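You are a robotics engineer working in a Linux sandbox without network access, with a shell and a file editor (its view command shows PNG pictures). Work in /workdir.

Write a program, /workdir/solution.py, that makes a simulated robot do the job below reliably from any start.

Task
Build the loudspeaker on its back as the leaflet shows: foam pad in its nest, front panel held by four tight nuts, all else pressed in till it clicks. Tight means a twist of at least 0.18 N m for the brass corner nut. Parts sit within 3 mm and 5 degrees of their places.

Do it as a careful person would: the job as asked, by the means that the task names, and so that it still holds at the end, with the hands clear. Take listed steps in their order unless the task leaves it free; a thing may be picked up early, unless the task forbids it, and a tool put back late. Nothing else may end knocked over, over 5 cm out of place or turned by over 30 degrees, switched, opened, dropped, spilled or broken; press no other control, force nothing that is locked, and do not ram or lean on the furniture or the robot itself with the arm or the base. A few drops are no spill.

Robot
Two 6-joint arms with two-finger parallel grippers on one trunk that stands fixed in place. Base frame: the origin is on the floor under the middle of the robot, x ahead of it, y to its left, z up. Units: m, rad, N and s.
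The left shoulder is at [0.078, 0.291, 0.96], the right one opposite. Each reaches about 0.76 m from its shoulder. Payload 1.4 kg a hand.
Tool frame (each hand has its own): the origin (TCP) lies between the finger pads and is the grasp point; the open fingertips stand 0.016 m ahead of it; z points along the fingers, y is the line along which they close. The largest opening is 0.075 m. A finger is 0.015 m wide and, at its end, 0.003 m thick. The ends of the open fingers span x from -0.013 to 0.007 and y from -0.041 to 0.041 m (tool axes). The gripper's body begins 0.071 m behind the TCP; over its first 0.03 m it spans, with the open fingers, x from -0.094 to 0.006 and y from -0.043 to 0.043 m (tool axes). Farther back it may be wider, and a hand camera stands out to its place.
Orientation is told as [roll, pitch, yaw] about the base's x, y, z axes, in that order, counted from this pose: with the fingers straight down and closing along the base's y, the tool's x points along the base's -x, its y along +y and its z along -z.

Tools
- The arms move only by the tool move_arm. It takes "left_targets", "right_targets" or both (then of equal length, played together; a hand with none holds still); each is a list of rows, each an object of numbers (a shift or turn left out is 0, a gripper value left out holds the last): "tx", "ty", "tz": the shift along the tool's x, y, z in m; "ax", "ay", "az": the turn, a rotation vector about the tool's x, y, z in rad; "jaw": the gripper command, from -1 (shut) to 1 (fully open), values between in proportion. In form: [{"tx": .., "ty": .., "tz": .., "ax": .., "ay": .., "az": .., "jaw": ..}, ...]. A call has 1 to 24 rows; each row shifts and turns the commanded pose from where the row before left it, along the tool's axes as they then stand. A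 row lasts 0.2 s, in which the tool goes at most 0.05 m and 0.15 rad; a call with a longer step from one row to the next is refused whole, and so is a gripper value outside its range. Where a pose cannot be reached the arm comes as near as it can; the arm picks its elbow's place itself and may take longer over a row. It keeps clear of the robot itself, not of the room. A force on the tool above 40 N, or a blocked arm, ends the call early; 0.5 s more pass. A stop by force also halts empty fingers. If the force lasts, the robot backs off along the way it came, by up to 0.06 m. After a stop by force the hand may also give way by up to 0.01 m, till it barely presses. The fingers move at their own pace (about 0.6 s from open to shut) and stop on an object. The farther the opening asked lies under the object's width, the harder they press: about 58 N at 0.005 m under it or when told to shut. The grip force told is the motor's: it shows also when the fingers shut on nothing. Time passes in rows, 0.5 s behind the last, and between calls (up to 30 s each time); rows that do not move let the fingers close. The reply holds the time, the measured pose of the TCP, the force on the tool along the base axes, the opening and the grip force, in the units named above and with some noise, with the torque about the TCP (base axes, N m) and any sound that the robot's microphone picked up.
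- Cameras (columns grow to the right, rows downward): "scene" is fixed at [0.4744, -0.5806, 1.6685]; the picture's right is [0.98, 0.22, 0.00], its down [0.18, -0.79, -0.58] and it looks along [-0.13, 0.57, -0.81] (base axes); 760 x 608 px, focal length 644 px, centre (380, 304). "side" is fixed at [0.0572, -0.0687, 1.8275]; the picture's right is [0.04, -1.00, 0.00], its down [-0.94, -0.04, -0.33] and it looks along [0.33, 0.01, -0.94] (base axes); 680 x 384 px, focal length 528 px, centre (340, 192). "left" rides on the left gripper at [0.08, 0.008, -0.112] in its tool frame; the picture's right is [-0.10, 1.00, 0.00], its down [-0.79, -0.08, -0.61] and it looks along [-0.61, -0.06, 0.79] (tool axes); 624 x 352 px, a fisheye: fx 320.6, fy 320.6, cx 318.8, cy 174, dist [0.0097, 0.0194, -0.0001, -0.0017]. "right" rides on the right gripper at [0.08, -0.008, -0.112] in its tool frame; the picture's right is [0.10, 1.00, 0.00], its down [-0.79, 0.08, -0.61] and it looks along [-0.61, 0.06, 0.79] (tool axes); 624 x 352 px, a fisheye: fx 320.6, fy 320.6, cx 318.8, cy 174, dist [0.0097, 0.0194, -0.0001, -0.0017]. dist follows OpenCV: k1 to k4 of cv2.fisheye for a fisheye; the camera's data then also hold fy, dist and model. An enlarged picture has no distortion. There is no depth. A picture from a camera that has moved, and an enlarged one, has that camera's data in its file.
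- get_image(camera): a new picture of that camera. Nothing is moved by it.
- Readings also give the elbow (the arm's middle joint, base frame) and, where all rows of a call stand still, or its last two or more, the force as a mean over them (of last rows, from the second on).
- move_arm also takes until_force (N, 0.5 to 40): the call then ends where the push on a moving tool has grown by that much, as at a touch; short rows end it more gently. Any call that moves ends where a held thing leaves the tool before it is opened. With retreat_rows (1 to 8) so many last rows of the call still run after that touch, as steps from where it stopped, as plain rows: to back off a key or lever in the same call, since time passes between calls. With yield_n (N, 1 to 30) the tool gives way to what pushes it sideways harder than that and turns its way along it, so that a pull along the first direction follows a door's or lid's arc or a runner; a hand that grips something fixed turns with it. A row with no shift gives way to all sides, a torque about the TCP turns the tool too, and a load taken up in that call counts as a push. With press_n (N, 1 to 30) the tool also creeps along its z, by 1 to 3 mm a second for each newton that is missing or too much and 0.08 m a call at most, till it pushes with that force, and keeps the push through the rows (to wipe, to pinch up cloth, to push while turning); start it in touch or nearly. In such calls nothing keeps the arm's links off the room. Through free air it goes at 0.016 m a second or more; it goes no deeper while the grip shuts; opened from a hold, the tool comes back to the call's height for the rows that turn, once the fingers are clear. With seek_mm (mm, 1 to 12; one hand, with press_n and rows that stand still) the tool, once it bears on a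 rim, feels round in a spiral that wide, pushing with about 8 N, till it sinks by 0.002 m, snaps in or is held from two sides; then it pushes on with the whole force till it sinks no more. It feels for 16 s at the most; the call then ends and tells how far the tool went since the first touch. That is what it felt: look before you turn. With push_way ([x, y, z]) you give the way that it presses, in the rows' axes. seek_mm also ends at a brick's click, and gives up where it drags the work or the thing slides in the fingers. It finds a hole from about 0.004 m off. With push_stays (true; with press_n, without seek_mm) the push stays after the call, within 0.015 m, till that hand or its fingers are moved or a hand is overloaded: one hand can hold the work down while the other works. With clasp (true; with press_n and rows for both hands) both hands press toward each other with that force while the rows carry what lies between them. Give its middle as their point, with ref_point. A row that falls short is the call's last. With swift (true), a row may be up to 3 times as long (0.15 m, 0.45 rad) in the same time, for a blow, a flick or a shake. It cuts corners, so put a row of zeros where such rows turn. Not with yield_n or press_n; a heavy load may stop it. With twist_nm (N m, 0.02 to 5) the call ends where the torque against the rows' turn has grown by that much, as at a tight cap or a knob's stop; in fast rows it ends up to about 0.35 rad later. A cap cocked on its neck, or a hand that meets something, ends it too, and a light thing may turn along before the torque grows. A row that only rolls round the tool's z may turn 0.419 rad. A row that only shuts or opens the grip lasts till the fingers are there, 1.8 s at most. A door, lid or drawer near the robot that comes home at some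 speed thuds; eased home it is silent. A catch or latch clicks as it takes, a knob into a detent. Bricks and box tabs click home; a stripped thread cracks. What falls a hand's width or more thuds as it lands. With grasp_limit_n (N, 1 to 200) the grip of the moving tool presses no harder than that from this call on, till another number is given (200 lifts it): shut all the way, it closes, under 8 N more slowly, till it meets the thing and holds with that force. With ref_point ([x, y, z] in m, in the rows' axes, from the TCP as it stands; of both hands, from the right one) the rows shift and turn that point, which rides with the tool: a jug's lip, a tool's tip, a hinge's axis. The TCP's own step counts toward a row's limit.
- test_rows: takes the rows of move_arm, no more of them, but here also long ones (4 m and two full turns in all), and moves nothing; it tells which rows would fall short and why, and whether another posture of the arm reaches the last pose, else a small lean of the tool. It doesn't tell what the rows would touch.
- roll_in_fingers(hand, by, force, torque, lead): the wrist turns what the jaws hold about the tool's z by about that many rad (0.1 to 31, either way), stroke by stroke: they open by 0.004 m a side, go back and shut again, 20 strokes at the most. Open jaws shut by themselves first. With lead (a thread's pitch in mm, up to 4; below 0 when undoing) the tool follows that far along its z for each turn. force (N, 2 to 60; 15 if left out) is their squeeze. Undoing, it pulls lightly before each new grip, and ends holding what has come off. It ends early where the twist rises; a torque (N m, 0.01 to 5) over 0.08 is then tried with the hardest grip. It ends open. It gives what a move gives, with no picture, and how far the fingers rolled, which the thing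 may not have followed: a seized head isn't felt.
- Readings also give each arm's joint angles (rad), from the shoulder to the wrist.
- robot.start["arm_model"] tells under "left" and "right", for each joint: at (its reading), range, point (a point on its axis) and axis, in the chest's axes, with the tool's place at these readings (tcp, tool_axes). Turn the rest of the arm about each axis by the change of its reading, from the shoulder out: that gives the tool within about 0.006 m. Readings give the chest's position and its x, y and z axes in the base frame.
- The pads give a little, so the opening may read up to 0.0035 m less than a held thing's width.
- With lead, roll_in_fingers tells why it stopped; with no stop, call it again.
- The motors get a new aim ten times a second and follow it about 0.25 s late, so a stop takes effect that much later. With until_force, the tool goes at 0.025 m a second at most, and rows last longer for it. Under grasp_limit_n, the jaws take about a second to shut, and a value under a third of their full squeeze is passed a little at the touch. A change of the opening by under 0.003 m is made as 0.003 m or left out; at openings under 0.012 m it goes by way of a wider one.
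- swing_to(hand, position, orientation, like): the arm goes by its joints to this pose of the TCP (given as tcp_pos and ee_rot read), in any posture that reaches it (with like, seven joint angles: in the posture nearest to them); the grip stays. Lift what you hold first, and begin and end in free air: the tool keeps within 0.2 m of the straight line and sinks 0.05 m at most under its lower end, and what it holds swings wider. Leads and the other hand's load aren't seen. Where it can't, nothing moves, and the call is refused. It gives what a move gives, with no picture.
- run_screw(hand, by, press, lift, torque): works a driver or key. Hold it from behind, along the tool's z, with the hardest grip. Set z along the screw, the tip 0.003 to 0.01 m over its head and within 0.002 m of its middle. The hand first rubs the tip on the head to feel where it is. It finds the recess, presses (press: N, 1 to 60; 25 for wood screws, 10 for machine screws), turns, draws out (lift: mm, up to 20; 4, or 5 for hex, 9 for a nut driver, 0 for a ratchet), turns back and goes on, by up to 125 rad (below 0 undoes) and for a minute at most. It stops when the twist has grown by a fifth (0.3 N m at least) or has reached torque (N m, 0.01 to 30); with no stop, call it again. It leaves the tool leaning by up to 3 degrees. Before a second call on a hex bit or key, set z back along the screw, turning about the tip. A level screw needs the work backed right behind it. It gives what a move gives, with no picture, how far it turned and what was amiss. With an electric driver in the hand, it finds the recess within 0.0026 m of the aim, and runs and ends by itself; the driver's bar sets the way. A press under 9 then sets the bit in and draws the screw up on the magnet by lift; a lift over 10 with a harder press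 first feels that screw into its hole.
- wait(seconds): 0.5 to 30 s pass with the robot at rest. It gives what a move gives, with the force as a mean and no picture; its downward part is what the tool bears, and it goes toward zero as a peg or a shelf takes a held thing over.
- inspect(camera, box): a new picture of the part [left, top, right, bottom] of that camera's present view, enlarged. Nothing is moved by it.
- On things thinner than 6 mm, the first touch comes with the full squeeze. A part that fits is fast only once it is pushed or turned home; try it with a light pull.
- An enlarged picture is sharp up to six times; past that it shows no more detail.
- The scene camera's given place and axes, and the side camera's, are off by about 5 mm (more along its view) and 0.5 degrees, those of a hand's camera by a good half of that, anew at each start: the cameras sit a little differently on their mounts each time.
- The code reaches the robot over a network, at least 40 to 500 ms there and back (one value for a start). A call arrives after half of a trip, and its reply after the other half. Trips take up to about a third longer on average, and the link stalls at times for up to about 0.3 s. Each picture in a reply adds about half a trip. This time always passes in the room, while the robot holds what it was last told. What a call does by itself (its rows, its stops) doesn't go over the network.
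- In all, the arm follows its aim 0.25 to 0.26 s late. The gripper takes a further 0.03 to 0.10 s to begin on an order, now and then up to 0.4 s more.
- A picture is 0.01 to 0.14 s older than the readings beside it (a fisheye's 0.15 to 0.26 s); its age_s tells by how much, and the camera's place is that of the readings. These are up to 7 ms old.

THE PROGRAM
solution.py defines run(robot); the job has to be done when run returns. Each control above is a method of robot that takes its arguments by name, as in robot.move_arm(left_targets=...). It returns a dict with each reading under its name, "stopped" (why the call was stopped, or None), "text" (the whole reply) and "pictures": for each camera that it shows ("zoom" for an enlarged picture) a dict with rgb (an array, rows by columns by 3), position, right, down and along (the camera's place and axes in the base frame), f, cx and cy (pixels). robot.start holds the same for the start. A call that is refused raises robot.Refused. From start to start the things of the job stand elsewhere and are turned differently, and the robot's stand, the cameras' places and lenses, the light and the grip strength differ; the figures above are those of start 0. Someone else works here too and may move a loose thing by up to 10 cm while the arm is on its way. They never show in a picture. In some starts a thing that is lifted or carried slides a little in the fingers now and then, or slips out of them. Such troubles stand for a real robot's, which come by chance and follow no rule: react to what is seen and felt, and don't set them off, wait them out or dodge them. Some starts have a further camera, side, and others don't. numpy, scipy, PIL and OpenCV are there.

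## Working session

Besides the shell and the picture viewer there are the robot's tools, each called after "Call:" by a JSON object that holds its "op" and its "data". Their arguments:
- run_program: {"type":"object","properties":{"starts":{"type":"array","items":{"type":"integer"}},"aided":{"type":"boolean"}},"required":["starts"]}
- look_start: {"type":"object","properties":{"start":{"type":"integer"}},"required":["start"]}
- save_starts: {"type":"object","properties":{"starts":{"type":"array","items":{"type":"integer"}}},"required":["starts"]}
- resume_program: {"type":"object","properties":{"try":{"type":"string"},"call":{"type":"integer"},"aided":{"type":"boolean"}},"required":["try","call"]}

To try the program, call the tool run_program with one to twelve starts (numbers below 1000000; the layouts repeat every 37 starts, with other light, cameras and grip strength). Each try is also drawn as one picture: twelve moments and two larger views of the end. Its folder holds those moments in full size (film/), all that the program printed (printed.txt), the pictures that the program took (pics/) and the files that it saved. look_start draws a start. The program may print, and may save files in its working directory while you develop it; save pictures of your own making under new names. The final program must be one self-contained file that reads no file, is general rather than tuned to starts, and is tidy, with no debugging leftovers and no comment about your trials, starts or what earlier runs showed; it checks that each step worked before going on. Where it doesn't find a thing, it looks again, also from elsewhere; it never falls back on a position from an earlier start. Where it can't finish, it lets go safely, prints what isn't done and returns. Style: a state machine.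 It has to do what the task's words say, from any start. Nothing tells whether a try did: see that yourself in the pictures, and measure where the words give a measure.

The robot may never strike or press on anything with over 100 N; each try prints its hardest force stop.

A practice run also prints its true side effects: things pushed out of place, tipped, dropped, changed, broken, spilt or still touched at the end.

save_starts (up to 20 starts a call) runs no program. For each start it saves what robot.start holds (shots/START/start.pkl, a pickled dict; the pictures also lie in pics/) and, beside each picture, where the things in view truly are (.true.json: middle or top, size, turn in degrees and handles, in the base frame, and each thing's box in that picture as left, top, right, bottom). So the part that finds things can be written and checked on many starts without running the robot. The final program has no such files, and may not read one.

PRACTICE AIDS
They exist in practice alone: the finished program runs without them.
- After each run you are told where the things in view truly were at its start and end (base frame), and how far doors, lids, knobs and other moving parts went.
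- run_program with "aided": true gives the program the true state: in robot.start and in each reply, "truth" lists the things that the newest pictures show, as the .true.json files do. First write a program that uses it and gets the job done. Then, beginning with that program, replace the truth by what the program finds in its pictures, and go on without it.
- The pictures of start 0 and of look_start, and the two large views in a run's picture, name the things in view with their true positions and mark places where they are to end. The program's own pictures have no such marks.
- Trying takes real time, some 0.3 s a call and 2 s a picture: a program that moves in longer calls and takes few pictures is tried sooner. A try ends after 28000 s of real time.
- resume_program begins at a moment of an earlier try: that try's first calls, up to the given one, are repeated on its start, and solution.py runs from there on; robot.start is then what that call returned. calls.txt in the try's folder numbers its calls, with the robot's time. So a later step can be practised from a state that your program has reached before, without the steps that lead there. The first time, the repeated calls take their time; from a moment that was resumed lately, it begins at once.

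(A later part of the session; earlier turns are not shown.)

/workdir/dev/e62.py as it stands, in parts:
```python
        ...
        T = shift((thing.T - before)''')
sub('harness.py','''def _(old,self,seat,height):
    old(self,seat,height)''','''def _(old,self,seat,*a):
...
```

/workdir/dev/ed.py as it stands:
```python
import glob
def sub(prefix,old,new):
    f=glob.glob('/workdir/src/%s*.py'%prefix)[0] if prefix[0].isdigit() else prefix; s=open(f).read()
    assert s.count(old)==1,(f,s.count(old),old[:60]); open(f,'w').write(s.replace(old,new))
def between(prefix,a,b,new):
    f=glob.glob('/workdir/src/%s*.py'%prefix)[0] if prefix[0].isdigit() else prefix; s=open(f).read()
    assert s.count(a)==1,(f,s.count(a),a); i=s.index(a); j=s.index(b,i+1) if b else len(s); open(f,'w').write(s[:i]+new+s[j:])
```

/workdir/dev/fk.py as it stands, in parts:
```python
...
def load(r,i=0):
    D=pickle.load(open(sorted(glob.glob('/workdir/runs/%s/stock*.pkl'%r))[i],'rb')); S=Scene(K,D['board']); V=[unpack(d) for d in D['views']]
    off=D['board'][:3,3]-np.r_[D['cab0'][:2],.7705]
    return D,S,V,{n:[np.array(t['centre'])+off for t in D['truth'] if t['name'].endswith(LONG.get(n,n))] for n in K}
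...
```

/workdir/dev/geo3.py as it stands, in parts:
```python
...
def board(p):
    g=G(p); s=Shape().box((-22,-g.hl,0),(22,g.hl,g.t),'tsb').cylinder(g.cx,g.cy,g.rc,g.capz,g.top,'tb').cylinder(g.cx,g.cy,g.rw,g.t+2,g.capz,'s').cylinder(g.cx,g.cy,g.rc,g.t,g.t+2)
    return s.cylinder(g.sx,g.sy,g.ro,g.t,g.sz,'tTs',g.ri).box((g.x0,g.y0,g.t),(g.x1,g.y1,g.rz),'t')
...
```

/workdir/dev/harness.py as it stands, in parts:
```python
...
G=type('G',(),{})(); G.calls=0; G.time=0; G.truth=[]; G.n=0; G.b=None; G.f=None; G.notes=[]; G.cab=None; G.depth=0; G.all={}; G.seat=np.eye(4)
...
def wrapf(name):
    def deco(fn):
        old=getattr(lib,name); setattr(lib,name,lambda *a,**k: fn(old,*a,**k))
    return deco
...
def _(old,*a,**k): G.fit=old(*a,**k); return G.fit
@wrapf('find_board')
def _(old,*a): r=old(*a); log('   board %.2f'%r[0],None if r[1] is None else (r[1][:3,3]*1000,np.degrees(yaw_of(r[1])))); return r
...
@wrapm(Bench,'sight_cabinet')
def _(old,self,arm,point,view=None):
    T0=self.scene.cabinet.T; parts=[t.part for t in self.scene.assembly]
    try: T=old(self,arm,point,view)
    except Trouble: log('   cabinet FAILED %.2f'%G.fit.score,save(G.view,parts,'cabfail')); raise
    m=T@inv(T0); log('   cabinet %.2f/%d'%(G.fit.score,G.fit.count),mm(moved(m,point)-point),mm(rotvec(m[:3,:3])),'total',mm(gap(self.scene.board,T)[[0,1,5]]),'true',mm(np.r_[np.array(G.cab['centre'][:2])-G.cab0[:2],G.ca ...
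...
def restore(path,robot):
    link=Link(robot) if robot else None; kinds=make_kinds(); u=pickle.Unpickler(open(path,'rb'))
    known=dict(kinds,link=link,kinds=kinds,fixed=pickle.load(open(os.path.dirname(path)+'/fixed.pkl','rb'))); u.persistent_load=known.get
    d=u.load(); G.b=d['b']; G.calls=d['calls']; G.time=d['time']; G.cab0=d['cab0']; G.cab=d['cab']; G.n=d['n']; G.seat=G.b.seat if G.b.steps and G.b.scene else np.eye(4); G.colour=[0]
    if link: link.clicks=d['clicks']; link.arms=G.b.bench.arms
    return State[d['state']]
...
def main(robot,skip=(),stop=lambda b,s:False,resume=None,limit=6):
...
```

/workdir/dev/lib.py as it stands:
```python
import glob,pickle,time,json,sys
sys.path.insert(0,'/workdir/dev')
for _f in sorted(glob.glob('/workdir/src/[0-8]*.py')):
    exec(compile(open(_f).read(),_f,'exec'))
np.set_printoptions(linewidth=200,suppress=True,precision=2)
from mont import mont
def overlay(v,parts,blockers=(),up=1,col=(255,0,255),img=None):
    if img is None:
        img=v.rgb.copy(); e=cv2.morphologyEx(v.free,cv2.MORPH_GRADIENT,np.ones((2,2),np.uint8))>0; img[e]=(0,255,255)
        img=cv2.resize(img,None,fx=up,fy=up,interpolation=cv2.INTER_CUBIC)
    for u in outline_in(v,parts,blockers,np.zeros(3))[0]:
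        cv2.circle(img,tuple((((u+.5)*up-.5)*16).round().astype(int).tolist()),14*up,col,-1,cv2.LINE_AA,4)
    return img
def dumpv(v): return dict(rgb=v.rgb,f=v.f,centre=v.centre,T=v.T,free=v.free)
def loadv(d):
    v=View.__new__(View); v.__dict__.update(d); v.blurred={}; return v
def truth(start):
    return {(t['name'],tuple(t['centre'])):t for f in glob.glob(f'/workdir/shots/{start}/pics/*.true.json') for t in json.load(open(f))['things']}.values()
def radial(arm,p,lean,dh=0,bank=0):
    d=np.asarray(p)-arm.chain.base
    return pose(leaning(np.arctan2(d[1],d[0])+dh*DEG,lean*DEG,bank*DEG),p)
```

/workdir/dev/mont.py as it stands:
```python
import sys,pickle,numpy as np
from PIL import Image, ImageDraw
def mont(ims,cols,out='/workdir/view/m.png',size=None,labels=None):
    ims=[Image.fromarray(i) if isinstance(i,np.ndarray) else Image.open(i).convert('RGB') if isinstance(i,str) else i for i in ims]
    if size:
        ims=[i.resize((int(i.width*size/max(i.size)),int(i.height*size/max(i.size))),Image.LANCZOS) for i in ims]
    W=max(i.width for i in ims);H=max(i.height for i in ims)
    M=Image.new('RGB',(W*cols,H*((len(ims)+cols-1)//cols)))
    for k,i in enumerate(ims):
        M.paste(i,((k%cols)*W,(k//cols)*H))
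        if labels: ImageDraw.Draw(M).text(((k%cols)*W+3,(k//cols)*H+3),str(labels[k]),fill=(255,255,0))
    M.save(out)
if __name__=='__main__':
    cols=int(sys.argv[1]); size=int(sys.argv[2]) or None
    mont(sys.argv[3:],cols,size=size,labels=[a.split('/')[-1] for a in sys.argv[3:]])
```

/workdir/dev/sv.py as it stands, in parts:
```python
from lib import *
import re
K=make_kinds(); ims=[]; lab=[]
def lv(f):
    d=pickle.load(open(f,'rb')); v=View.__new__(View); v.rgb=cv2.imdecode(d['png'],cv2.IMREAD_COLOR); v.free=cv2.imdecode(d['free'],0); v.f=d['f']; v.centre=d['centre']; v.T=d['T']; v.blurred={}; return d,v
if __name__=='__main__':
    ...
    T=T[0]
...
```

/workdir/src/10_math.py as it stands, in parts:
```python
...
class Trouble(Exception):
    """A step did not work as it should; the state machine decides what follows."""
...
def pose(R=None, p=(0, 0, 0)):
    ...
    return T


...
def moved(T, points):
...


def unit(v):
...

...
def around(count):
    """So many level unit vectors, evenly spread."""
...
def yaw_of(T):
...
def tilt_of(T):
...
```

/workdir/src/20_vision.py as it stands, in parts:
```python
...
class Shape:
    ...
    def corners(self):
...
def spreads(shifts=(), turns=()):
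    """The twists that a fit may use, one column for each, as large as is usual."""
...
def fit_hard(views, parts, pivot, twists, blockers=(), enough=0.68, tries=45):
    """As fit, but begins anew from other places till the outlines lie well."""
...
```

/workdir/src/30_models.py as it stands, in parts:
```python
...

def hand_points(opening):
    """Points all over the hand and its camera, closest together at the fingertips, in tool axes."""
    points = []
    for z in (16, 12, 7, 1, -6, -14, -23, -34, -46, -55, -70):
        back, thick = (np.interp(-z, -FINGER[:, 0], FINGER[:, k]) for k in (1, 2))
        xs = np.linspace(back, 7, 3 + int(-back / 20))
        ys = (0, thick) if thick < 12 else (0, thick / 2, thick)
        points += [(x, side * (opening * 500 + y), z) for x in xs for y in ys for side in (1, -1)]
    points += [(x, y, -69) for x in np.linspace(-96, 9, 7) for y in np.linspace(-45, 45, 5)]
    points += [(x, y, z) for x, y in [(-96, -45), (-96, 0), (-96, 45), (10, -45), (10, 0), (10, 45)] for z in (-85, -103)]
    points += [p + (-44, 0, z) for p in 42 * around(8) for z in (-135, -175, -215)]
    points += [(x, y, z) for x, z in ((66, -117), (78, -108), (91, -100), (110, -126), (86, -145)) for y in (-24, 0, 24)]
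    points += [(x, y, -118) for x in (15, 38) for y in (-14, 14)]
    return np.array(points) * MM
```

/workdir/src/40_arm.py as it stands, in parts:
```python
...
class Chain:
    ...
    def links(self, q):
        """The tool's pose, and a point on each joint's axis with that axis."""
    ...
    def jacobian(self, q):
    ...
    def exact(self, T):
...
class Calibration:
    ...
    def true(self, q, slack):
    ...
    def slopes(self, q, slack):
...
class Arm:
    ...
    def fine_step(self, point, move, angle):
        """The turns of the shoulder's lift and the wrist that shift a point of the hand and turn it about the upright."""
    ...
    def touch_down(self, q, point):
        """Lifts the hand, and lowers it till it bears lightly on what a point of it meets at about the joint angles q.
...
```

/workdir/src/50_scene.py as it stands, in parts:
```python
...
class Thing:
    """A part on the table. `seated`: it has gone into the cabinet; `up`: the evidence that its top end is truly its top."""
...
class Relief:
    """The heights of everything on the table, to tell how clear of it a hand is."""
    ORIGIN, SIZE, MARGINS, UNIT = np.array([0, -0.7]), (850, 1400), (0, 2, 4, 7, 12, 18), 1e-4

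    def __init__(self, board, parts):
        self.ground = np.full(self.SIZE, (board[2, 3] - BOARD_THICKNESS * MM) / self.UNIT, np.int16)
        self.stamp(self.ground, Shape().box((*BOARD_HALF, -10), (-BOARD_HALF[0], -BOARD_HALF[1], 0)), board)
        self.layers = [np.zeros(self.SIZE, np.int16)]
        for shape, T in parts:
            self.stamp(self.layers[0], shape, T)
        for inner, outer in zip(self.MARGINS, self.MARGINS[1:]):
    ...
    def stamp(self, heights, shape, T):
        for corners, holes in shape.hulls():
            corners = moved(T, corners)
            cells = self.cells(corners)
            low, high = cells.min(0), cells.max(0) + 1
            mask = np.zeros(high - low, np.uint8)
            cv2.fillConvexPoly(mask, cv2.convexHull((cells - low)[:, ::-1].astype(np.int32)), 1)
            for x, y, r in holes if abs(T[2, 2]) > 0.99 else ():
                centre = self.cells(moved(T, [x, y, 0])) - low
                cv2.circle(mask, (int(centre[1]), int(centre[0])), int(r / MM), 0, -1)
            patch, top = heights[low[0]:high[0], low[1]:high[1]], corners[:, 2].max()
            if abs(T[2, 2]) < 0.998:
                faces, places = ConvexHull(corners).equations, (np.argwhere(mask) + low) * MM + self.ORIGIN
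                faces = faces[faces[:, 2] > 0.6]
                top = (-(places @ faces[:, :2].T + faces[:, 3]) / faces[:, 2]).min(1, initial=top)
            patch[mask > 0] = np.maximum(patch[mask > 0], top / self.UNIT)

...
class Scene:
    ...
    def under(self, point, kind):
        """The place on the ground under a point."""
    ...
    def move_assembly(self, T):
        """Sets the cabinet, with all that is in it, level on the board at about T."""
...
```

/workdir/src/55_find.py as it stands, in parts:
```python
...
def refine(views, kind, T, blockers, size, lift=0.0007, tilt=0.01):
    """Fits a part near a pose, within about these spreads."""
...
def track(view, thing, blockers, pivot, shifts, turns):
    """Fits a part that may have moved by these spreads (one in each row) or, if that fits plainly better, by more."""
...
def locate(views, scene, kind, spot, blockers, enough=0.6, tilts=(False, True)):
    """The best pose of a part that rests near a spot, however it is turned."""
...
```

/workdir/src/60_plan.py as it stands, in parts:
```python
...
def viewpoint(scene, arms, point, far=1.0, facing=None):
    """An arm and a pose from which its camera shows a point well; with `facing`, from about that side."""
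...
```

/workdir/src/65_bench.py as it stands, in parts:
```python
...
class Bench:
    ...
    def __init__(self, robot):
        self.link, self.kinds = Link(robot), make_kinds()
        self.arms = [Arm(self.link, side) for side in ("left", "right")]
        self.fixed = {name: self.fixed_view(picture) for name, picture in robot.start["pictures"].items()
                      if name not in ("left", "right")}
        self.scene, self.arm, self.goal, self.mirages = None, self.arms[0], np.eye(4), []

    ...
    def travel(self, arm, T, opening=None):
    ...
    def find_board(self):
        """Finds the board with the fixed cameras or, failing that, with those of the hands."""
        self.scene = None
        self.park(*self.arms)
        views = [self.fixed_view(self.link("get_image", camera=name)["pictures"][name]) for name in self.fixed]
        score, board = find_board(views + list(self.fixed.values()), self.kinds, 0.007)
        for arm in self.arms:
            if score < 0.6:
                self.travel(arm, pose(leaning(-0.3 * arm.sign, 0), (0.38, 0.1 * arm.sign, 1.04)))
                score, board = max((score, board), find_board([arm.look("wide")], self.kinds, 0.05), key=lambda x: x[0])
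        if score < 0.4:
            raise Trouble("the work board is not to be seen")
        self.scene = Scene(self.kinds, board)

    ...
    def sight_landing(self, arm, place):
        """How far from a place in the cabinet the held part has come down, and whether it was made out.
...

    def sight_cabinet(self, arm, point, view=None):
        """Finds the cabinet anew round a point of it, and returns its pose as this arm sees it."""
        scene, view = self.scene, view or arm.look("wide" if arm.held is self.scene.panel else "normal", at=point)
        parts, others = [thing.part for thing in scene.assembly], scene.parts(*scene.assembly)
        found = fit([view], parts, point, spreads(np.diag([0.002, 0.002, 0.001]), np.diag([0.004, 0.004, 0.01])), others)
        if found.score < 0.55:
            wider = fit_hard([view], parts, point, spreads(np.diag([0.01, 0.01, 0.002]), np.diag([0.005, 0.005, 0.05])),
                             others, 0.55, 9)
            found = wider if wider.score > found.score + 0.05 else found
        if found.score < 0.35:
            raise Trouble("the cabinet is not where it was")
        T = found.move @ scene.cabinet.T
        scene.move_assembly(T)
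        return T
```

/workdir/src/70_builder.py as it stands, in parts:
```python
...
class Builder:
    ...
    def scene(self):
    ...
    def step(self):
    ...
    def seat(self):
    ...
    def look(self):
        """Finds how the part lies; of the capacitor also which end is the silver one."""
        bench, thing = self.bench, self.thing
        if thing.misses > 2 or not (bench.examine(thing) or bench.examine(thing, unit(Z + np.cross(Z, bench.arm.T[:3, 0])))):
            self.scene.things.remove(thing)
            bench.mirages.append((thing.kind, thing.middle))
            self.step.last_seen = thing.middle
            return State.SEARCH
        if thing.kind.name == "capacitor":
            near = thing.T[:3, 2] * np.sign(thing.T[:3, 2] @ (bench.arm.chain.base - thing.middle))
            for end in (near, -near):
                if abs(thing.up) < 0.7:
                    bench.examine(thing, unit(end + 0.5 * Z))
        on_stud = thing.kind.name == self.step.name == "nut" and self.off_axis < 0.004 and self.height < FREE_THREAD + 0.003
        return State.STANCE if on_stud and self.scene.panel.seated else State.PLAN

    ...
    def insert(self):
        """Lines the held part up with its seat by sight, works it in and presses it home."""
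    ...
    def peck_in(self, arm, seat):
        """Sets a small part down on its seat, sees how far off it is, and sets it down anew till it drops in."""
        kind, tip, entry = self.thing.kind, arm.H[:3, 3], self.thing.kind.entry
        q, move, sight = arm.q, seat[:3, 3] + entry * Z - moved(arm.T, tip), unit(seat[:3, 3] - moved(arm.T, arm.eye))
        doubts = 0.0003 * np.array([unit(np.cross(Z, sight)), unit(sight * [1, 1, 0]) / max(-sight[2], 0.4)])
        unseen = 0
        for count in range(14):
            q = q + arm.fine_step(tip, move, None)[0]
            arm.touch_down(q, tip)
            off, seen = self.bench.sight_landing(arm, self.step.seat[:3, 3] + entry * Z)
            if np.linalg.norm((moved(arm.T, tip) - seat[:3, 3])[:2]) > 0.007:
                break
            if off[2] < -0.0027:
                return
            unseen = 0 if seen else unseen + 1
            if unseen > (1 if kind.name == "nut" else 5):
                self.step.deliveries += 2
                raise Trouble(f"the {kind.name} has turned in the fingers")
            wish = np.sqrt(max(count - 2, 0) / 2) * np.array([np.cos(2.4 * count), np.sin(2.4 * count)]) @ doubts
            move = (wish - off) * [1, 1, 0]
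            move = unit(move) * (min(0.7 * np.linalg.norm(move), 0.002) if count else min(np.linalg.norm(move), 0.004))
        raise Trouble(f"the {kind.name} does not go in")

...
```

```bash
cd /workdir/dev; export OMP_NUM_THREADS=1 OPENBLAS_NUM_THREADS=1; python3 - <<'E'
from ed import *
between('30','def hand_points(',None,'''def strip(corners, half):
    """Points no farther apart than a cabinet wall is thick, on a strip along corners (x, z) that reaches to y = +-half."""
    line = np.vstack([np.linspace(a, b, 1 + int(np.hypot(*np.subtract(a, b)) / 11), endpoint=False)
                      for a, b in zip(corners, corners[1:])] + [corners[-1]])
    return [(x, y, z) for x, z in line for y in np.linspace(-half, half, 2 + half // 7)]


def hand_points(opening):
    """Points all over the hand and its camera, closest together at the fingertips, in tool axes."""
    points = []
    for z in (16, 12, 7, 1, -6, -14, -23, -34, -46, -55):
        back, thick = (np.interp(-z, -FINGER[:, 0], FINGER[:, k]) for k in (1, 2))
        xs = np.linspace(back, 7, 3 + int(-back / 15))
        ys = (0, thick) if thick < 12 else (0, thick / 2, thick)
        points += [(x, side * (opening * 500 + y), z) for x in xs for y in ys for side in (1, -1)]
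    points += strip([(-96, -103), (-96, -69), (10, -69), (10, -103)], 45) + strip([(15, -118), (56, -118)], 14)
    points += strip([(66, -117), (91, -100), (110, -126), (86, -145)], 24)
    points += [p + (-44, 0, z) for p in 42 * around(8) for z in (-135, -175, -215)]
    return np.array(points) * MM
''')
sub('50','''            corners = moved(T, corners)
            cells = self.cells(corners)
''','''            corners = moved(T, corners)
            middle = corners.mean(0)
            corners += (corners - middle) * [1, 1, 0] * max(self.THINNEST / np.ptp(corners[:, :2], axis=0).max() - 1, 0)
            cells = self.cells(corners)
''')
sub('50','''    ORIGIN, SIZE, MARGINS, UNIT = np.array([0, -0.7]), (850, 1400), (0, 2, 4, 7, 12, 18), 1e-4''','''    ORIGIN, SIZE, MARGINS, UNIT, THINNEST = np.array([0, -0.7]), (850, 1400), (0, 2, 4, 7, 12, 18), 1e-4, 0.01''')
between('70','        doubts = 0.0003 *','        raise Trouble(f"the {kind.name} does not go in")','''        doubts = np.array([unit(np.cross(Z, sight)), unit(sight * [1, 1, 0]) / max(-sight[2], 0.4)])
        doubts *= 0.0003 if kind.name == "nut" else 0.0006
        unseen = 0
        for count in range(14):
            q = q + arm.fine_step(tip, move, None)[0]
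            arm.touch_down(q, tip)
            off, seen = self.bench.sight_landing(arm, self.step.seat[:3, 3] + entry * Z)
            if np.linalg.norm((moved(arm.T, tip) - seat[:3, 3])[:2]) > 0.008:
                break
            if off[2] < -0.0028:
                return
            unseen = 0 if seen else unseen + 1
            if unseen > 1 and kind.name == "nut":
                self.step.deliveries += 2
                raise Trouble("the nut has turned in the fingers")
            wish = np.sqrt(max(count - 2, 0) / 2) * np.array([np.cos(2.4 * count), np.sin(2.4 * count)]) @ doubts
            move = (wish - off) * [1, 1, 0]
            move = unit(move) * (min(0.7 * np.linalg.norm(move), 0.002) if count else min(np.linalg.norm(move), 0.004))
''')
E
cat > sv7.py <<'E'
from sv import *
print(len(hand_points(.05)))
for n in(39,40,41,55,56,57,58,59,60):
    d,v=lv('/workdir/runs/042_start7/v%03d.pkl'%n); d0,_=lv('/workdir/runs/042_start7/v%03d.pkl'%(n-1 if n not in(39,55,60) else n)); T=[T for nm,T,s in d0['things'] if nm=='capacitor'][0]; k=K['capacitor']
    S=Scene(K,d['board']); bl=[(K[nm].shape,P) for nm,P,s in d['things'] if nm!='capacitor']; t=Thing(k,T)
    a=track(v,t,bl,t.middle,np.diag([.001,.001,.0005]),np.diag([.008,.008,.05])); b=locate([v],S,k,S.under(t.middle,k),bl); c=refine([v],k,T,bl,.003)
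    print(n,*['%.2f %s t%.0f'%(s.score,np.round((moved(s.T,k.middle)-t.middle)*1000,1),np.degrees(tilt_of(s.T))) for s in(a,b,c) if s.T is not None])
E
python3 sv7.py; (python3 t4.py 0 1 2 3 5 6 7 8 9 > /tmp/a.txt 2>&1 &  python3 t4.py 10 11 12 13 14 15 16 17 18 19 > /tmp/b.txt 2>&1; wait); cat /tmp/a.txt /tmp/b.txt | sed -E 's/ [-0-9]+\/[-0-9]+\/[-0-9]+\[. [^ ]* ([0-9]*)\]/:\1/g; s/SLIDE [-0-9]+ . [-0-9\/]+ [0-9]+/S/g; s/B:... //g'
```

```text
486
39 0.49 [-1.4 -0.   0.1] t0 0.67 [ 12.3 -14.8   8.7] t79 0.49 [-1.5 -0.  -0.1] t0
40 0.12 [1.5 4.9 0.2] t0 0.43 [10.6  8.5  0.8] t76 0.09 [0.7 4.2 0.1] t0
41 0.06 [ 0.1  0.1 -0. ] t0 0.58 [-0.3  9.5 -2. ] t11 0.04 [-0.  -3.2 -0. ] t0
55 0.56 [ 0.4 -0.2 -0. ] t0 0.57 [-3.8  2.5 -1. ] t17 0.56 [ 0.4 -0.2 -0.1] t0
56 0.29 [3.6 2.6 0.3] t1 0.37 [ 4.   8.3 -4. ] t72 0.21 [3.5 2.6 0.2] t0
57 0.53 [ 3.4  2.9 -0.3] t1 0.63 [1.5 6.7 0.3] t14 0.50 [ 3.4  2.8 -0.1] t0
58 0.70 [-0.4 -2.7 -0.4] t1 0.69 [-0.5 -2.8 -0.4] t0 0.68 [-0.5 -2.8 -0. ] t0
59 0.14 [ 8.  -1.1 -0.3] t1 0.30 [2.4 4.6 0.7] t0 0.08 [ 0.1 -1.   0. ] t0
60 0.05 [-0.1  0.4  0. ] t0 0.19 [-11.6   8.   -7.7] t103 0.01 [-0.1  0.8  0. ] t0
0 [0.48 0.04] S cr l4 ca l10l3 fo l4 pa l3 nu r2:210 nu l3:160 nu r2:210 nu r3:130 tu r5 tu r4r6 tw r7 S wo r4 ri r2 9s
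1 [ 0.48 -0.01] cr l1l6 ca r2r6l5 S fo l4 pa l3 nu r3:210 nu l4:130 nu r2:210 nu r3:130 tu r5 tu r6 tw r6 S wo r3 ri r2 13s
2 [0.48 0.04] S cr l3 ca l2l5l3 fo l4 pa l3 nu r2:210 nu l4:160 nu r2:210 nu r3:130 tu r1r5 tu r5 tw l6 S wo r4 ri r2 14s
3 [ 0.38 -0.01] cr l4 ca r6r2 fo l3 pa l3 nu r2:210 nu l4:160 nu r2:210 nu r2:170 tu r5 tu r1r5 tw r4 wo r2 ri r2 10s
5 [0.43 0.04] cr l4 ca l1l5l3 fo l3 pa l3 nu r2:210 nu l3:140 nu r2:210 nu r4:120 tu r2r5 tu r5 tw r9 wo r3 ri r2 16s
6 [ 0.48 -0.01] cr l6 ca l5l5l5 fo l5 pa l3 nu r2:210 nu l5:100 nu r2:210 nu r4:100 tu l5 S tu r6 tw r6 S wo r3 ri r2 11s
7 [ 0.43 -0.11] cr l1r5 ca l7r2 fo l10 pa l4 nu r2:210 nu r3:120 nu r2:210 nu r2:160 tu r3r5 tu r9 tw r3 wo r2 ri r2 13s
8 [0.43 0.09] cr l3 ca l5l3 fo l4 pa l3 nu r2:210 nu l3:150 nu l3:210 nu l4:130 tu r5 tu r2l5 tw r11 wo r3 ri r2 11s
9 [0.48 0.04] S cr l4 ca l1l5l3 fo l4 pa l3 nu r2:210 nu l4:160 nu r2:210 nu r3:130 tu r5 tu r4r5 tw r7 S wo r4 ri r2 14s
10 [ 0.48 -0.06] cr r6r4 ca l1l7r5 fo l6 pa l4 nu r2:210 nu r5:80 nu r2:210 nu r4:120 tu r2 tu r2r5 tw r7 wo r3 ri r2 15s
11 [0.53 0.04] S cr l3 ca l3l5l3 fo l8l3 pa l3 nu r2:210 nu l4:130 nu r3:210 nu r4:110 tu r5 tu r6 tw r10 S wo r5 ri r3 10s
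12 [0.53 0.04] S cr l3 ca l2l5l3 fo l8l3 pa l3 nu r2:210 nu l4:130 nu r3:210 nu r4:110 tu r2r5 tu r6 tw r10 S wo r5 ri r3 13s
13 [ 0.43 -0.01] cr l3 ca l6l3 fo l4 pa l3 nu r2:210 nu l4:130 nu r2:210 nu r3:130 tu r2r5 tu r5 tw r6 wo r2 ri r2 9s
14 [0.38 0.04] cr l5 ca l2l5l2 fo l3 pa l3 nu r2:210 nu l2:210 nu r2:210 nu r3:140 tu r5 tu r5 tw r5 wo r2 ri r2 13s
15 [ 0.38 -0.01] cr l3l3 ca l1l5l3 fo l3 pa l3 nu r2:210 nu r4:160 nu r2:210 nu r2:170 tu r10 tu r2r5 tw r4 wo r2 ri r2 17s
16 [0.43 0.04] cr l3 ca l3l5l3 fo l4 pa l3 nu r2:210 nu l4:140 nu r2:210 nu r4:120 tu r5 tu r7 tw r9 wo r3 ri r2 12s
17 [ 0.48 -0.01] S cr l3 ca l1l5l3 fo l4 pa l3 nu r2:210 nu r4:130 nu r2:210 nu r3:130 tu r5 tu r7l2 tw r6 S wo r3 ri r2 12s
18 [ 0.43 -0.01] cr l3 ca l1l5l3 fo l4 pa l3 nu r2:210 nu l4:130 nu r2:210 nu r3:130 tu r6 tu r5 tw r6 wo r2 ri r2 11s
19 [ 0.38 -0.11] cr l6 ca l1l5l4 fo l4 pa l3 nu r1:210 nu r2:160 nu r2:210 nu r2:210 tu r2r5 tu r13 tw r3 wo r2 ri r2 18s
```

```bash
cd /workdir; python3 dev/mont.py 4 360 runs/042_start7/my0{39,40,41,55,56,57,59,60}_*.jpg
```

```text
(no output)
```

View /workdir/view/m.png

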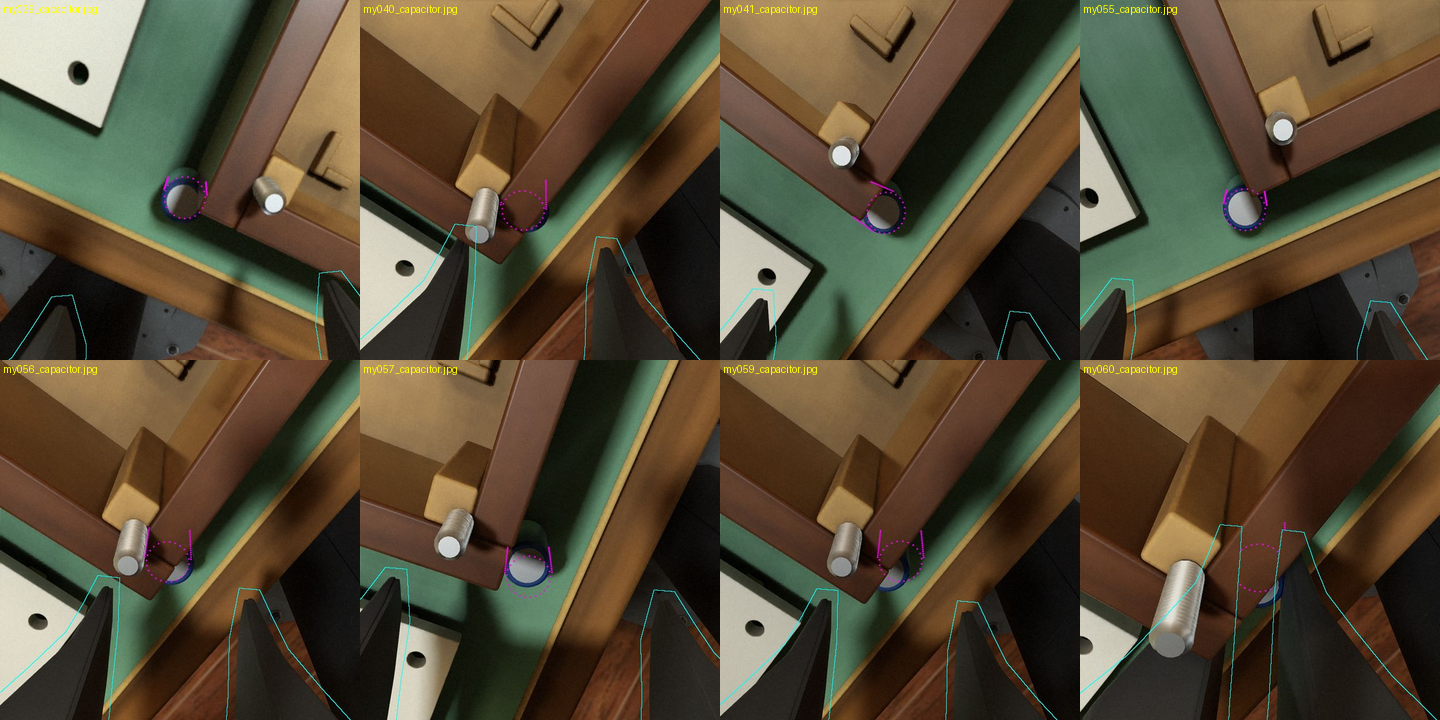

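```bash
cd /workdir/dev; export OMP_NUM_THREADS=1 OPENBLAS_NUM_THREADS=1; sed -n '222,224p' ../runs/042_start7/calls.txt | cut -c1-200; ls ../runs/042_start7 | grep -v "^my\|^v[0-9]\|^ck" | head; ls ../runs/042_start7/pics | head -4; cat > bs.py <<'E'
import os; os.chdir('/tmp')
from harness import *
np.set_printoptions(precision=0,suppress=True,linewidth=200)
for d in sorted(glob.glob('/workdir/runs/04[12]_start*')):
    s=int(d.split('start')[1]); restore(sorted(glob.glob(d+'/ck*.pkl'))[1],None); b=G.b.bench
    st=pickle.load(open(f'/workdir/shots/{s}/start.pkl','rb'))
    print(s,'board err',(b.scene.board[:3,3]-np.r_[G.cab0[:2],.7705])*1000,*['| %s base %s tilt %s dq %s'%(a.side[0],a.calibration.values[24:27]*1000,a.calibration.values[27:29]*1000,(a.chain.exact(pose(Rotation.from_euler("xyz", st[a.side+"_ee_rot"]).as_matrix() @ FINGERS_DOWN,st[a.side+"_tcp_pos"]))-np.array(st[a.side+'_joint angles'])[JOINTS])*1000) for a in b.arms])
restore('/workdir/runs/042_start7/ck0242.pkl',None); a=G.b.bench.arms[0]; print(a.q*1000,a.calibration.values*1000,a.chain.crook*1000,np.array(a.chain.lengths)*1000)
E
python3 bs.py
```

```text
222 446.6 s inspect
223 447.3 s inspect
224 449.4 s move_arm
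calls.txt
film
film.png
fixed.pkl
index.txt
log.txt
pics
printed.txt
solution.py
stock0052.pkl
000_left.json
000_left.png
000_right.json
000_right.png
0 board err [ 13.  -1. -11.] | l base [ 19.   7. -10.] tilt [  4. -15.] dq [ 0.  1. -5.  2.  0. -2.] | r base [ 16.   2. -12.] tilt [ -7. -12.] dq [ 1.  2. -3.  2. -1. -0.]
1 board err [-10.  -4.  28.] | l base [ 9.  4. 22.] tilt [ 3. -7.] dq [ 2.  1. -2.  1.  1. -2.] | r base [-12.   0.  27.] tilt [-8. -9.] dq [-0. -1.  1.  0. -0.  1.]
10 board err [15.  1.  2.] | l base [ 9. -0. -3.] tilt [ 5. -7.] dq [-0.  1. -1.  1.  1. -0.] | r base [ 4. -1.  2.] tilt [ -4. -13.] dq [ 1.  3. -3.  0. -0.  1.]
11 board err [12.  1.  8.] | l base [16.  3.  6.] tilt [ 6. -6.] dq [-0. -0. -1.  0. -1. -1.] | r base [10.  2.  6.] tilt [ -8. -13.] dq [-1.  0. -0.  0.  1. -1.]
14 board err [ -2. -14.  -4.] | l base [  2. -16.  -7.] tilt [  5. -10.] dq [-1. -1.  1. -0.  0.  2.] | r base [ -1. -20.  -3.] tilt [ -3. -13.] dq [ 2.  1. -0.  1.  1.  1.]
16 board err [ 7. -3.  1.] | l base [11. -3.  0.] tilt [  1. -10.] dq [-1.  2. -2.  1. -2.  0.] | r base [ 8. -5.  2.] tilt [ -9. -22.] dq [ 1.  1. -2.  0. -1.  1.]
19 board err [-4.  3. -1.] | l base [10. 15. -4.] tilt [  6. -13.] dq [-2. -1.  1.  0. -0. -3.] | r base [-13.   5.   0.] tilt [ -2. -16.] dq [-1.  1.  1. -0. -0. -1.]
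3 board err [-0. -1. -1.] | l base [10. -3. -2.] tilt [  3. -17.] dq [-1. -0.  1.  0.  0. -1.] | r base [-6.  2. -1.] tilt [  0. -11.] dq [ 1. -0.  0.  0. -0.  1.]
5 board err [ 4. -9. -6.] | l base [  4. -17.  -5.] tilt [  5. -19.] dq [ 0. -1.  0.  0.  0. -0.] | r base [ 18. -19.  -9.] tilt [-12. -15.] dq [ 2.  1. -2.  1. -1. -1.]
7 board err [-8. -1. 12.] | l base [19.  2.  7.] tilt [ 5. -6.] dq [ 0. -1.  3. -2. -1. -0.] | r base [-26.   2.  13.] tilt [ -9. -14.] dq [ 0. -1.  2. -0.  0.  2.]
14 board err [ -2. -14.  -4.] | l base [  1. -15.  -4.] tilt [  6. -12.] dq [-1. -1.  1. -0.  0.  2.] | r base [ -2. -18.  -2.] tilt [ -2. -10.] dq [ 2.  1. -0.  1.  1.  1.]
16 board err [ 7. -3.  2.] | l base [10. -2. -1.] tilt [ -0. -11.] dq [-1.  2. -2.  1. -2.  0.] | r base [ 8. -4.  3.] tilt [ -3. -21.] dq [ 1.  1. -2.  0. -1.  1.]
2 board err [-4.  4.  8.] | l base [7. 4. 2.] tilt [ 7. -8.] dq [-1. -2.  2. -0. -0.  0.] | r base [-19.   6.   7.] tilt [  2. -21.] dq [ 1. -1.  2. -1. -0.  1.]
7 board err [-8. -1. 12.] | l base [19.  3.  6.] tilt [ 7. -6.] dq [ 0. -1.  3. -2. -1. -0.] | r base [-25.   2.  12.] tilt [ -6. -11.] dq [ 0. -1.  2. -0.  0.  2.]
[ 837. 1146.  652.  941. 2010.  980.] [ 19.  -1.  -6. 109.  19.  -8.   0.   1.  -0.   9.   4.  -0.   0.  -0.  -0.   0.   0.  -0.  -3.  -2.   0.  -0.  -2.  -2.  19.   3.   6.   7.  -6.   2.  -1.  -1.  -0.   1.] 1330.5538262717232 [264. 252.  74.]
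```

```bash
cd /workdir/dev; export OMP_NUM_THREADS=1 OPENBLAS_NUM_THREADS=1; cat > ev.py <<'E'
import os; os.chdir('/tmp')
from harness import *
from scipy.linalg import block_diag
from scipy.optimize import minimize
np.set_printoptions(precision=1,suppress=True,linewidth=200)
def cols(a,q,slack):
    c=a.calibration; A=c.slopes(q,slack); T,J=a.chain.jacobian(q+c.values[:6]); _,P,ax=a.chain.links(q+c.values[:6]); d=q-np.array([0,.3,1.4,1.4,1.57,0])
    sh=lambda v:np.r_[v,0,0,0][:,None]; ro=lambda p,w:np.r_[np.cross(w,T[:3,3]-p),w][:,None]
    g=dict(off123=A[:,:3],off456=A[:,3:6],sag=A[:,6:12]*CAL_SPREAD[6:12]*1000,sgn=A[:,15:16],back=A[:,18:24],basex=A[:,24:25],basey=A[:,25:26],basez=A[:,26:27],tilt=A[:,27:29],hand=A[:,29:32],htilt=A[:,32:34])
    for i in range(6): g['gain%d'%(i+1)]=J[:,i:i+1]*d[i]
    g['sin2']=np.c_[J*np.sin(2*q),J*np.cos(2*q)]
    g['len']=np.hstack([sh(unit(P[i+1]-P[i])) for i in(1,2,3)]); g['side']=sh(ax[1]); g['rad']=sh(np.cross(ax[1],Z))
    g['skew']=np.hstack([ro(P[i],w) for i in(1,2,3,4) for w in(unit(P[i+1]-P[i]),np.cross(ax[i],unit(P[i+1]-P[i])))])
    return g,A
data=[]
for d in sorted(glob.glob('/workdir/runs/041_start*'))+['/workdir/runs/042_start2']:
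    restore(sorted(glob.glob(d+'/ck*.pkl'))[1],None); b=G.b.bench; ys=[];Cs=[];gs=[];com=[]
    for a in b.arms:
        gg={}
        for q,slack,T,W in a.calibration.seen:
            g,A=cols(a,q,slack); ys.append(gap(a.calibration.true(q,slack),T)+A@(a.calibration.values-CAL_USUAL)); Cs.append(np.linalg.inv(W)-np.diag([3e-4] * 3 + [1.2e-3] * 3) ** 2)
            for k in g: gg.setdefault(k,[]).append(g[k])
            l=T[:3,3]-b.scene.board[:3,3]; com.append(np.c_[np.eye(6)[:,:3],np.r_[np.cross(Z,l),Z]])
        gs.append({k:np.vstack(v) for k,v in gg.items()})
    Ks={k:block_diag(*[g[k]@g[k].T for g in gs]) for k in gs[0]}; com=np.vstack(com); y=np.concatenate(ys); n=len(y)//6
    y=y-com@np.r_[b.scene.board[:3,3]-np.r_[G.cab0[:2],.7705],yaw_of(b.scene.board)]
    Ks['common']=com@com.T; Ks['np']=np.diag([1,1,1,0,0,0]*n); Ks['nr']=np.diag([0,0,0,1,1,1]*n)
    data.append((d[-8:],y,block_diag(*Cs),Ks)); print(d[-8:],n,'yaw %.1f'%(yaw_of(b.scene.board)*1000),end='; ')
names=list(data[0][3])
def nll(x):
    f=0;g=np.zeros(len(x))
    for _,y,C,Ks in data:
        S=C+sum(np.exp(2*v)*1e-6*Ks[k] for k,v in zip(names,x)); Si=np.linalg.inv(S); al=Si@y; f+=.5*y@al+.5*np.linalg.slogdet(S)[1]
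        M=Si-np.outer(al,al); g+=[np.exp(2*v)*1e-6*(M*Ks[k]).sum() for k,v in zip(names,x)]
    return f,g
r=minimize(nll,np.ones(len(names)),jac=True,method='L-BFGS-B',bounds=[(-4,5)]*len(names)); print('\n',r.fun,*['%s %.2f'%(k,np.exp(v)) for k,v in zip(names,r.x)],sep=', ')
E
python3 ev.py
```

```text
1_start0 18 yaw -10.9; 1_start1 19 yaw -9.1; _start10 17 yaw 5.1; _start11 17 yaw -6.2; _start14 18 yaw 8.0; _start16 18 yaw -6.7; _start19 18 yaw 1.8; 1_start3 19 yaw -8.8; 1_start5 18 yaw 8.7; 1_start7 17 yaw -8.5; 2_start2 18 yaw -4.7; 
, -6539.400388698774, off123 5.15, off456 34.42, sag 0.02, sgn 6.51, back 0.76, basex 9.81, basey 4.00, basez 0.02, tilt 10.40, hand 2.44, htilt 3.14, gain1 0.02, gain2 0.02, gain3 0.02, gain4 0.02, gain5 4.06, gain6 0.91, sin2 0.02, len 0.26, side 0.73, rad 0.02, skew 0.06, common 0.02, np 0.46, nr 0.33
```

```bash
cd /workdir/dev; export OMP_NUM_THREADS=1 OPENBLAS_NUM_THREADS=1; python3 - <<'E'
from ed import *
sub('65','''    def sight_cabinet(self, arm, point, view=None):''','''    def review_cabinet(self):
        """Looks at the cabinet from an easy posture if it seems to have moved, for a stretched arm misjudges its place."""
        if np.linalg.norm((self.scene.cabinet.T - self.reviewed)[:3, 3]) > 0.006:
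            point = moved(self.scene.cabinet.T, np.array([-60, 0, RIM]) * MM)
            arm, T = viewpoint(self.scene, self.arms, point, 1.5)
            self.travel(arm, T, MAX_OPENING)
            self.reviewed = self.sight_cabinet(arm, point, arm.look("wide", at=point))

    def sight_cabinet(self, arm, point, view=None):''')
sub('65','''        self.scene, self.arm, self.goal, self.mirages = None, self.arms[0], np.eye(4), []''','''        self.scene, self.reviewed, self.arm, self.goal, self.mirages = None, None, self.arms[0], np.eye(4), []''')
sub('65','''        self.scene = Scene(self.kinds, board)''','''        self.scene, self.reviewed = Scene(self.kinds, board), board''')
sub('70','''        bench, thing = self.bench, self.thing
        if thing.misses > 2''','''        bench, thing = self.bench, self.thing
        bench.review_cabinet()
        if thing.misses > 2''')
E
cat mv.py | head -20; timeout 300 python3 mv.py 2>&1 | cut -c1-200 | tail -20; ./sl 042_start16 30 50 | cut -c1-250
```

```text
import pickle,glob,sys,re,numpy as np,json
for d in sorted(sum((glob.glob('/workdir/runs/%s_start*'%r) for r in sys.argv[1:]),[])):
    s=int(d.split('start')[1]); init={(t['name'],tuple(t['centre'])) for f in glob.glob(f'/workdir/shots/{s}/pics/*.true.json') for t in json.load(open(f))['things']}
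    state={}; cur=''
    for l in open(d+'/log.txt'):
        if re.match(r'^[A-Z_]+ \w* ?c\d',l): cur=' '.join(l.split()[:4])
        m=re.search(r'#(\d+)$',l.strip())
        if m: state[int(m[1])]=cur
    known=[[n,np.array(c),0] for n,c in init]; touched=set(); out=[]
    for f in sorted(glob.glob(d+'/v*.pkl')):
        n=int(f[-7:-4]); v=pickle.load(open(f,'rb')); st=state.get(n,'')
        if st.startswith(('INSERT','SET_DOWN','SLIDE')): touched.add(st.split()[1])
        for t in v['truth']:
            same=[k for k in known if k[0]==t['name']]
            if not same: known.append([t['name'],np.array(t['centre']),n]); continue
            k=min(same,key=lambda k:np.linalg.norm(k[1]-t['centre'])); j=np.array(t['centre'])-k[1]
            if np.linalg.norm(j)>.012:
                if not any(x in t['name'] for x in touched) and 'cabinet' not in t['name']: out.append('%s %s last seen #%d(%s) now #%d(%s)'%(t['name'].split()[-1],(j*1000).round().astype(int),k[2],state.get(k[2],''),n,st))
                known.append([t['name'],np.array(t['centre']),n])
            else: k[1],k[2]=np.array(t['centre']),n
search capacitor 25 0.72[76.1 374.5 7.9] 0.35[52.4 -17.7 27.4] search nut 25 0.73[-105.4 -188.5 4.8] 0.71[-105.6 -130.4 5.1] 0.68[-105.0 -247.0 5.4] 0.56[-135.4 -305.3 5.5] 
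LOOK c52 see r90/-10/1 .63 t86 e(0.6 0.1 -0.3) t86#1 
PLAN c55 plan tube right 1.0 relay to [-60.8 -450.9 10.8] 44/1/0 45/-1/0 G [5.9 0.0 35.5] open [52.0 52.0] 
PICK c55 see r45/1/-1 .48 t86 e(1.5 0.7 -0.1) t86#2 trim 45/1/0 [-2.1 1.0 -1.1] -> [-1.0 0.8 -0.8] 1 calls jaw 0 -> 27.2 see r45/1/0 .54 t86 e(0.5 0.6 -0.3) t86#3 
SET_DOWN c63 held.58 e(1.4 1.3 -0.1) t84#4 jaw 52 -> 52.4 
SLIDE c72 cab.72(0.6 0.7 0.2) 
```

```bash
cd /workdir/dev; python3 - <<'E'
from ed import *
between('65','    def sight_cabinet(',None,'''    def sight_cabinet(self, arm, point, view=None, spread=0.01):
        """Finds the cabinet anew round a point of it, and returns its pose as this arm sees it."""
        scene, view = self.scene, view or arm.look("wide" if arm.held is self.scene.panel else "normal", at=point)
        parts, others = [thing.part for thing in scene.assembly], scene.parts(*scene.assembly)
        found = fit([view], parts, point, spreads(np.diag([0.002, 0.002, 0.001]), np.diag([0.004, 0.004, 0.01])), others)
        if found.score < 0.55:
            twists = spreads(np.diag([spread, spread, 0.002]), np.diag([0.005, 0.005, 5 * spread]))
            wider = fit_hard([view], parts, point, twists, others, 0.55, round(spread / MM))
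            found = wider if wider.score > found.score + 0.05 else found
        if found.score < 0.35:
            self.reviewed = np.eye(4)
            raise Trouble("the cabinet is not where it was")
        T = found.move @ scene.cabinet.T
        scene.move_assembly(T)
        return T
''')
sub('65','arm.look("wide", at=point))\n\n    def sight_cab','arm.look("wide", at=point), 0.025)\n\n    def sight_cab')
sub('harness.py','''def _(old,self,arm,point,view=None):''','''def _(old,self,arm,point,*a):''')
sub('harness.py','''try: T=old(self,arm,point,view)''','''try: T=old(self,arm,point,*a)''')
sub('harness.py','''@wrapf('find_board')''','''@wrapf('fit_hard')
def _(old,*a,**k): G.fit=old(*a,**k); return G.fit
@wrapf('find_board')''')
E
python3 names.py | grep -v "unused local"; cd ..; cat > solution.py <<'E'
import sys; sys.path.insert(0,'/workdir/dev')
import harness
def run(robot): harness.main(robot,limit=22,stop=lambda b,s:harness.G.time>3800)
E
cat build.py; cat dev/lib.py | head -12
```

```text
unused: ['run']
unused methods: ['survey', 'choose', 'slide', 'search', 'plan', 'check', 'stance', 'screw', 'tighten', 'recover', 'finish']
long lines: [396]
import glob
text = "".join(open(f).read() for f in sorted(glob.glob("/workdir/src/*.py")))
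open("/workdir/solution.py", "w").write(text)
print(len(text.splitlines()), "lines")
import glob,pickle,time,json,sys
sys.path.insert(0,'/workdir/dev')
for _f in sorted(glob.glob('/workdir/src/[0-8]*.py')):
    exec(compile(open(_f).read(),_f,'exec'))
np.set_printoptions(linewidth=200,suppress=True,precision=2)
from mont import mont
def overlay(v,parts,blockers=(),up=1,col=(255,0,255),img=None):
    if img is None:
        img=v.rgb.copy(); e=cv2.morphologyEx(v.free,cv2.MORPH_GRADIENT,np.ones((2,2),np.uint8))>0; img[e]=(0,255,255)
        img=cv2.resize(img,None,fx=up,fy=up,interpolation=cv2.INTER_CUBIC)
    for u in outline_in(v,parts,blockers,np.zeros(3))[0]:
        cv2.circle(img,tuple((((u+.5)*up-.5)*16).round().astype(int).tolist()),14*up,col,-1,cv2.LINE_AA,4)
```

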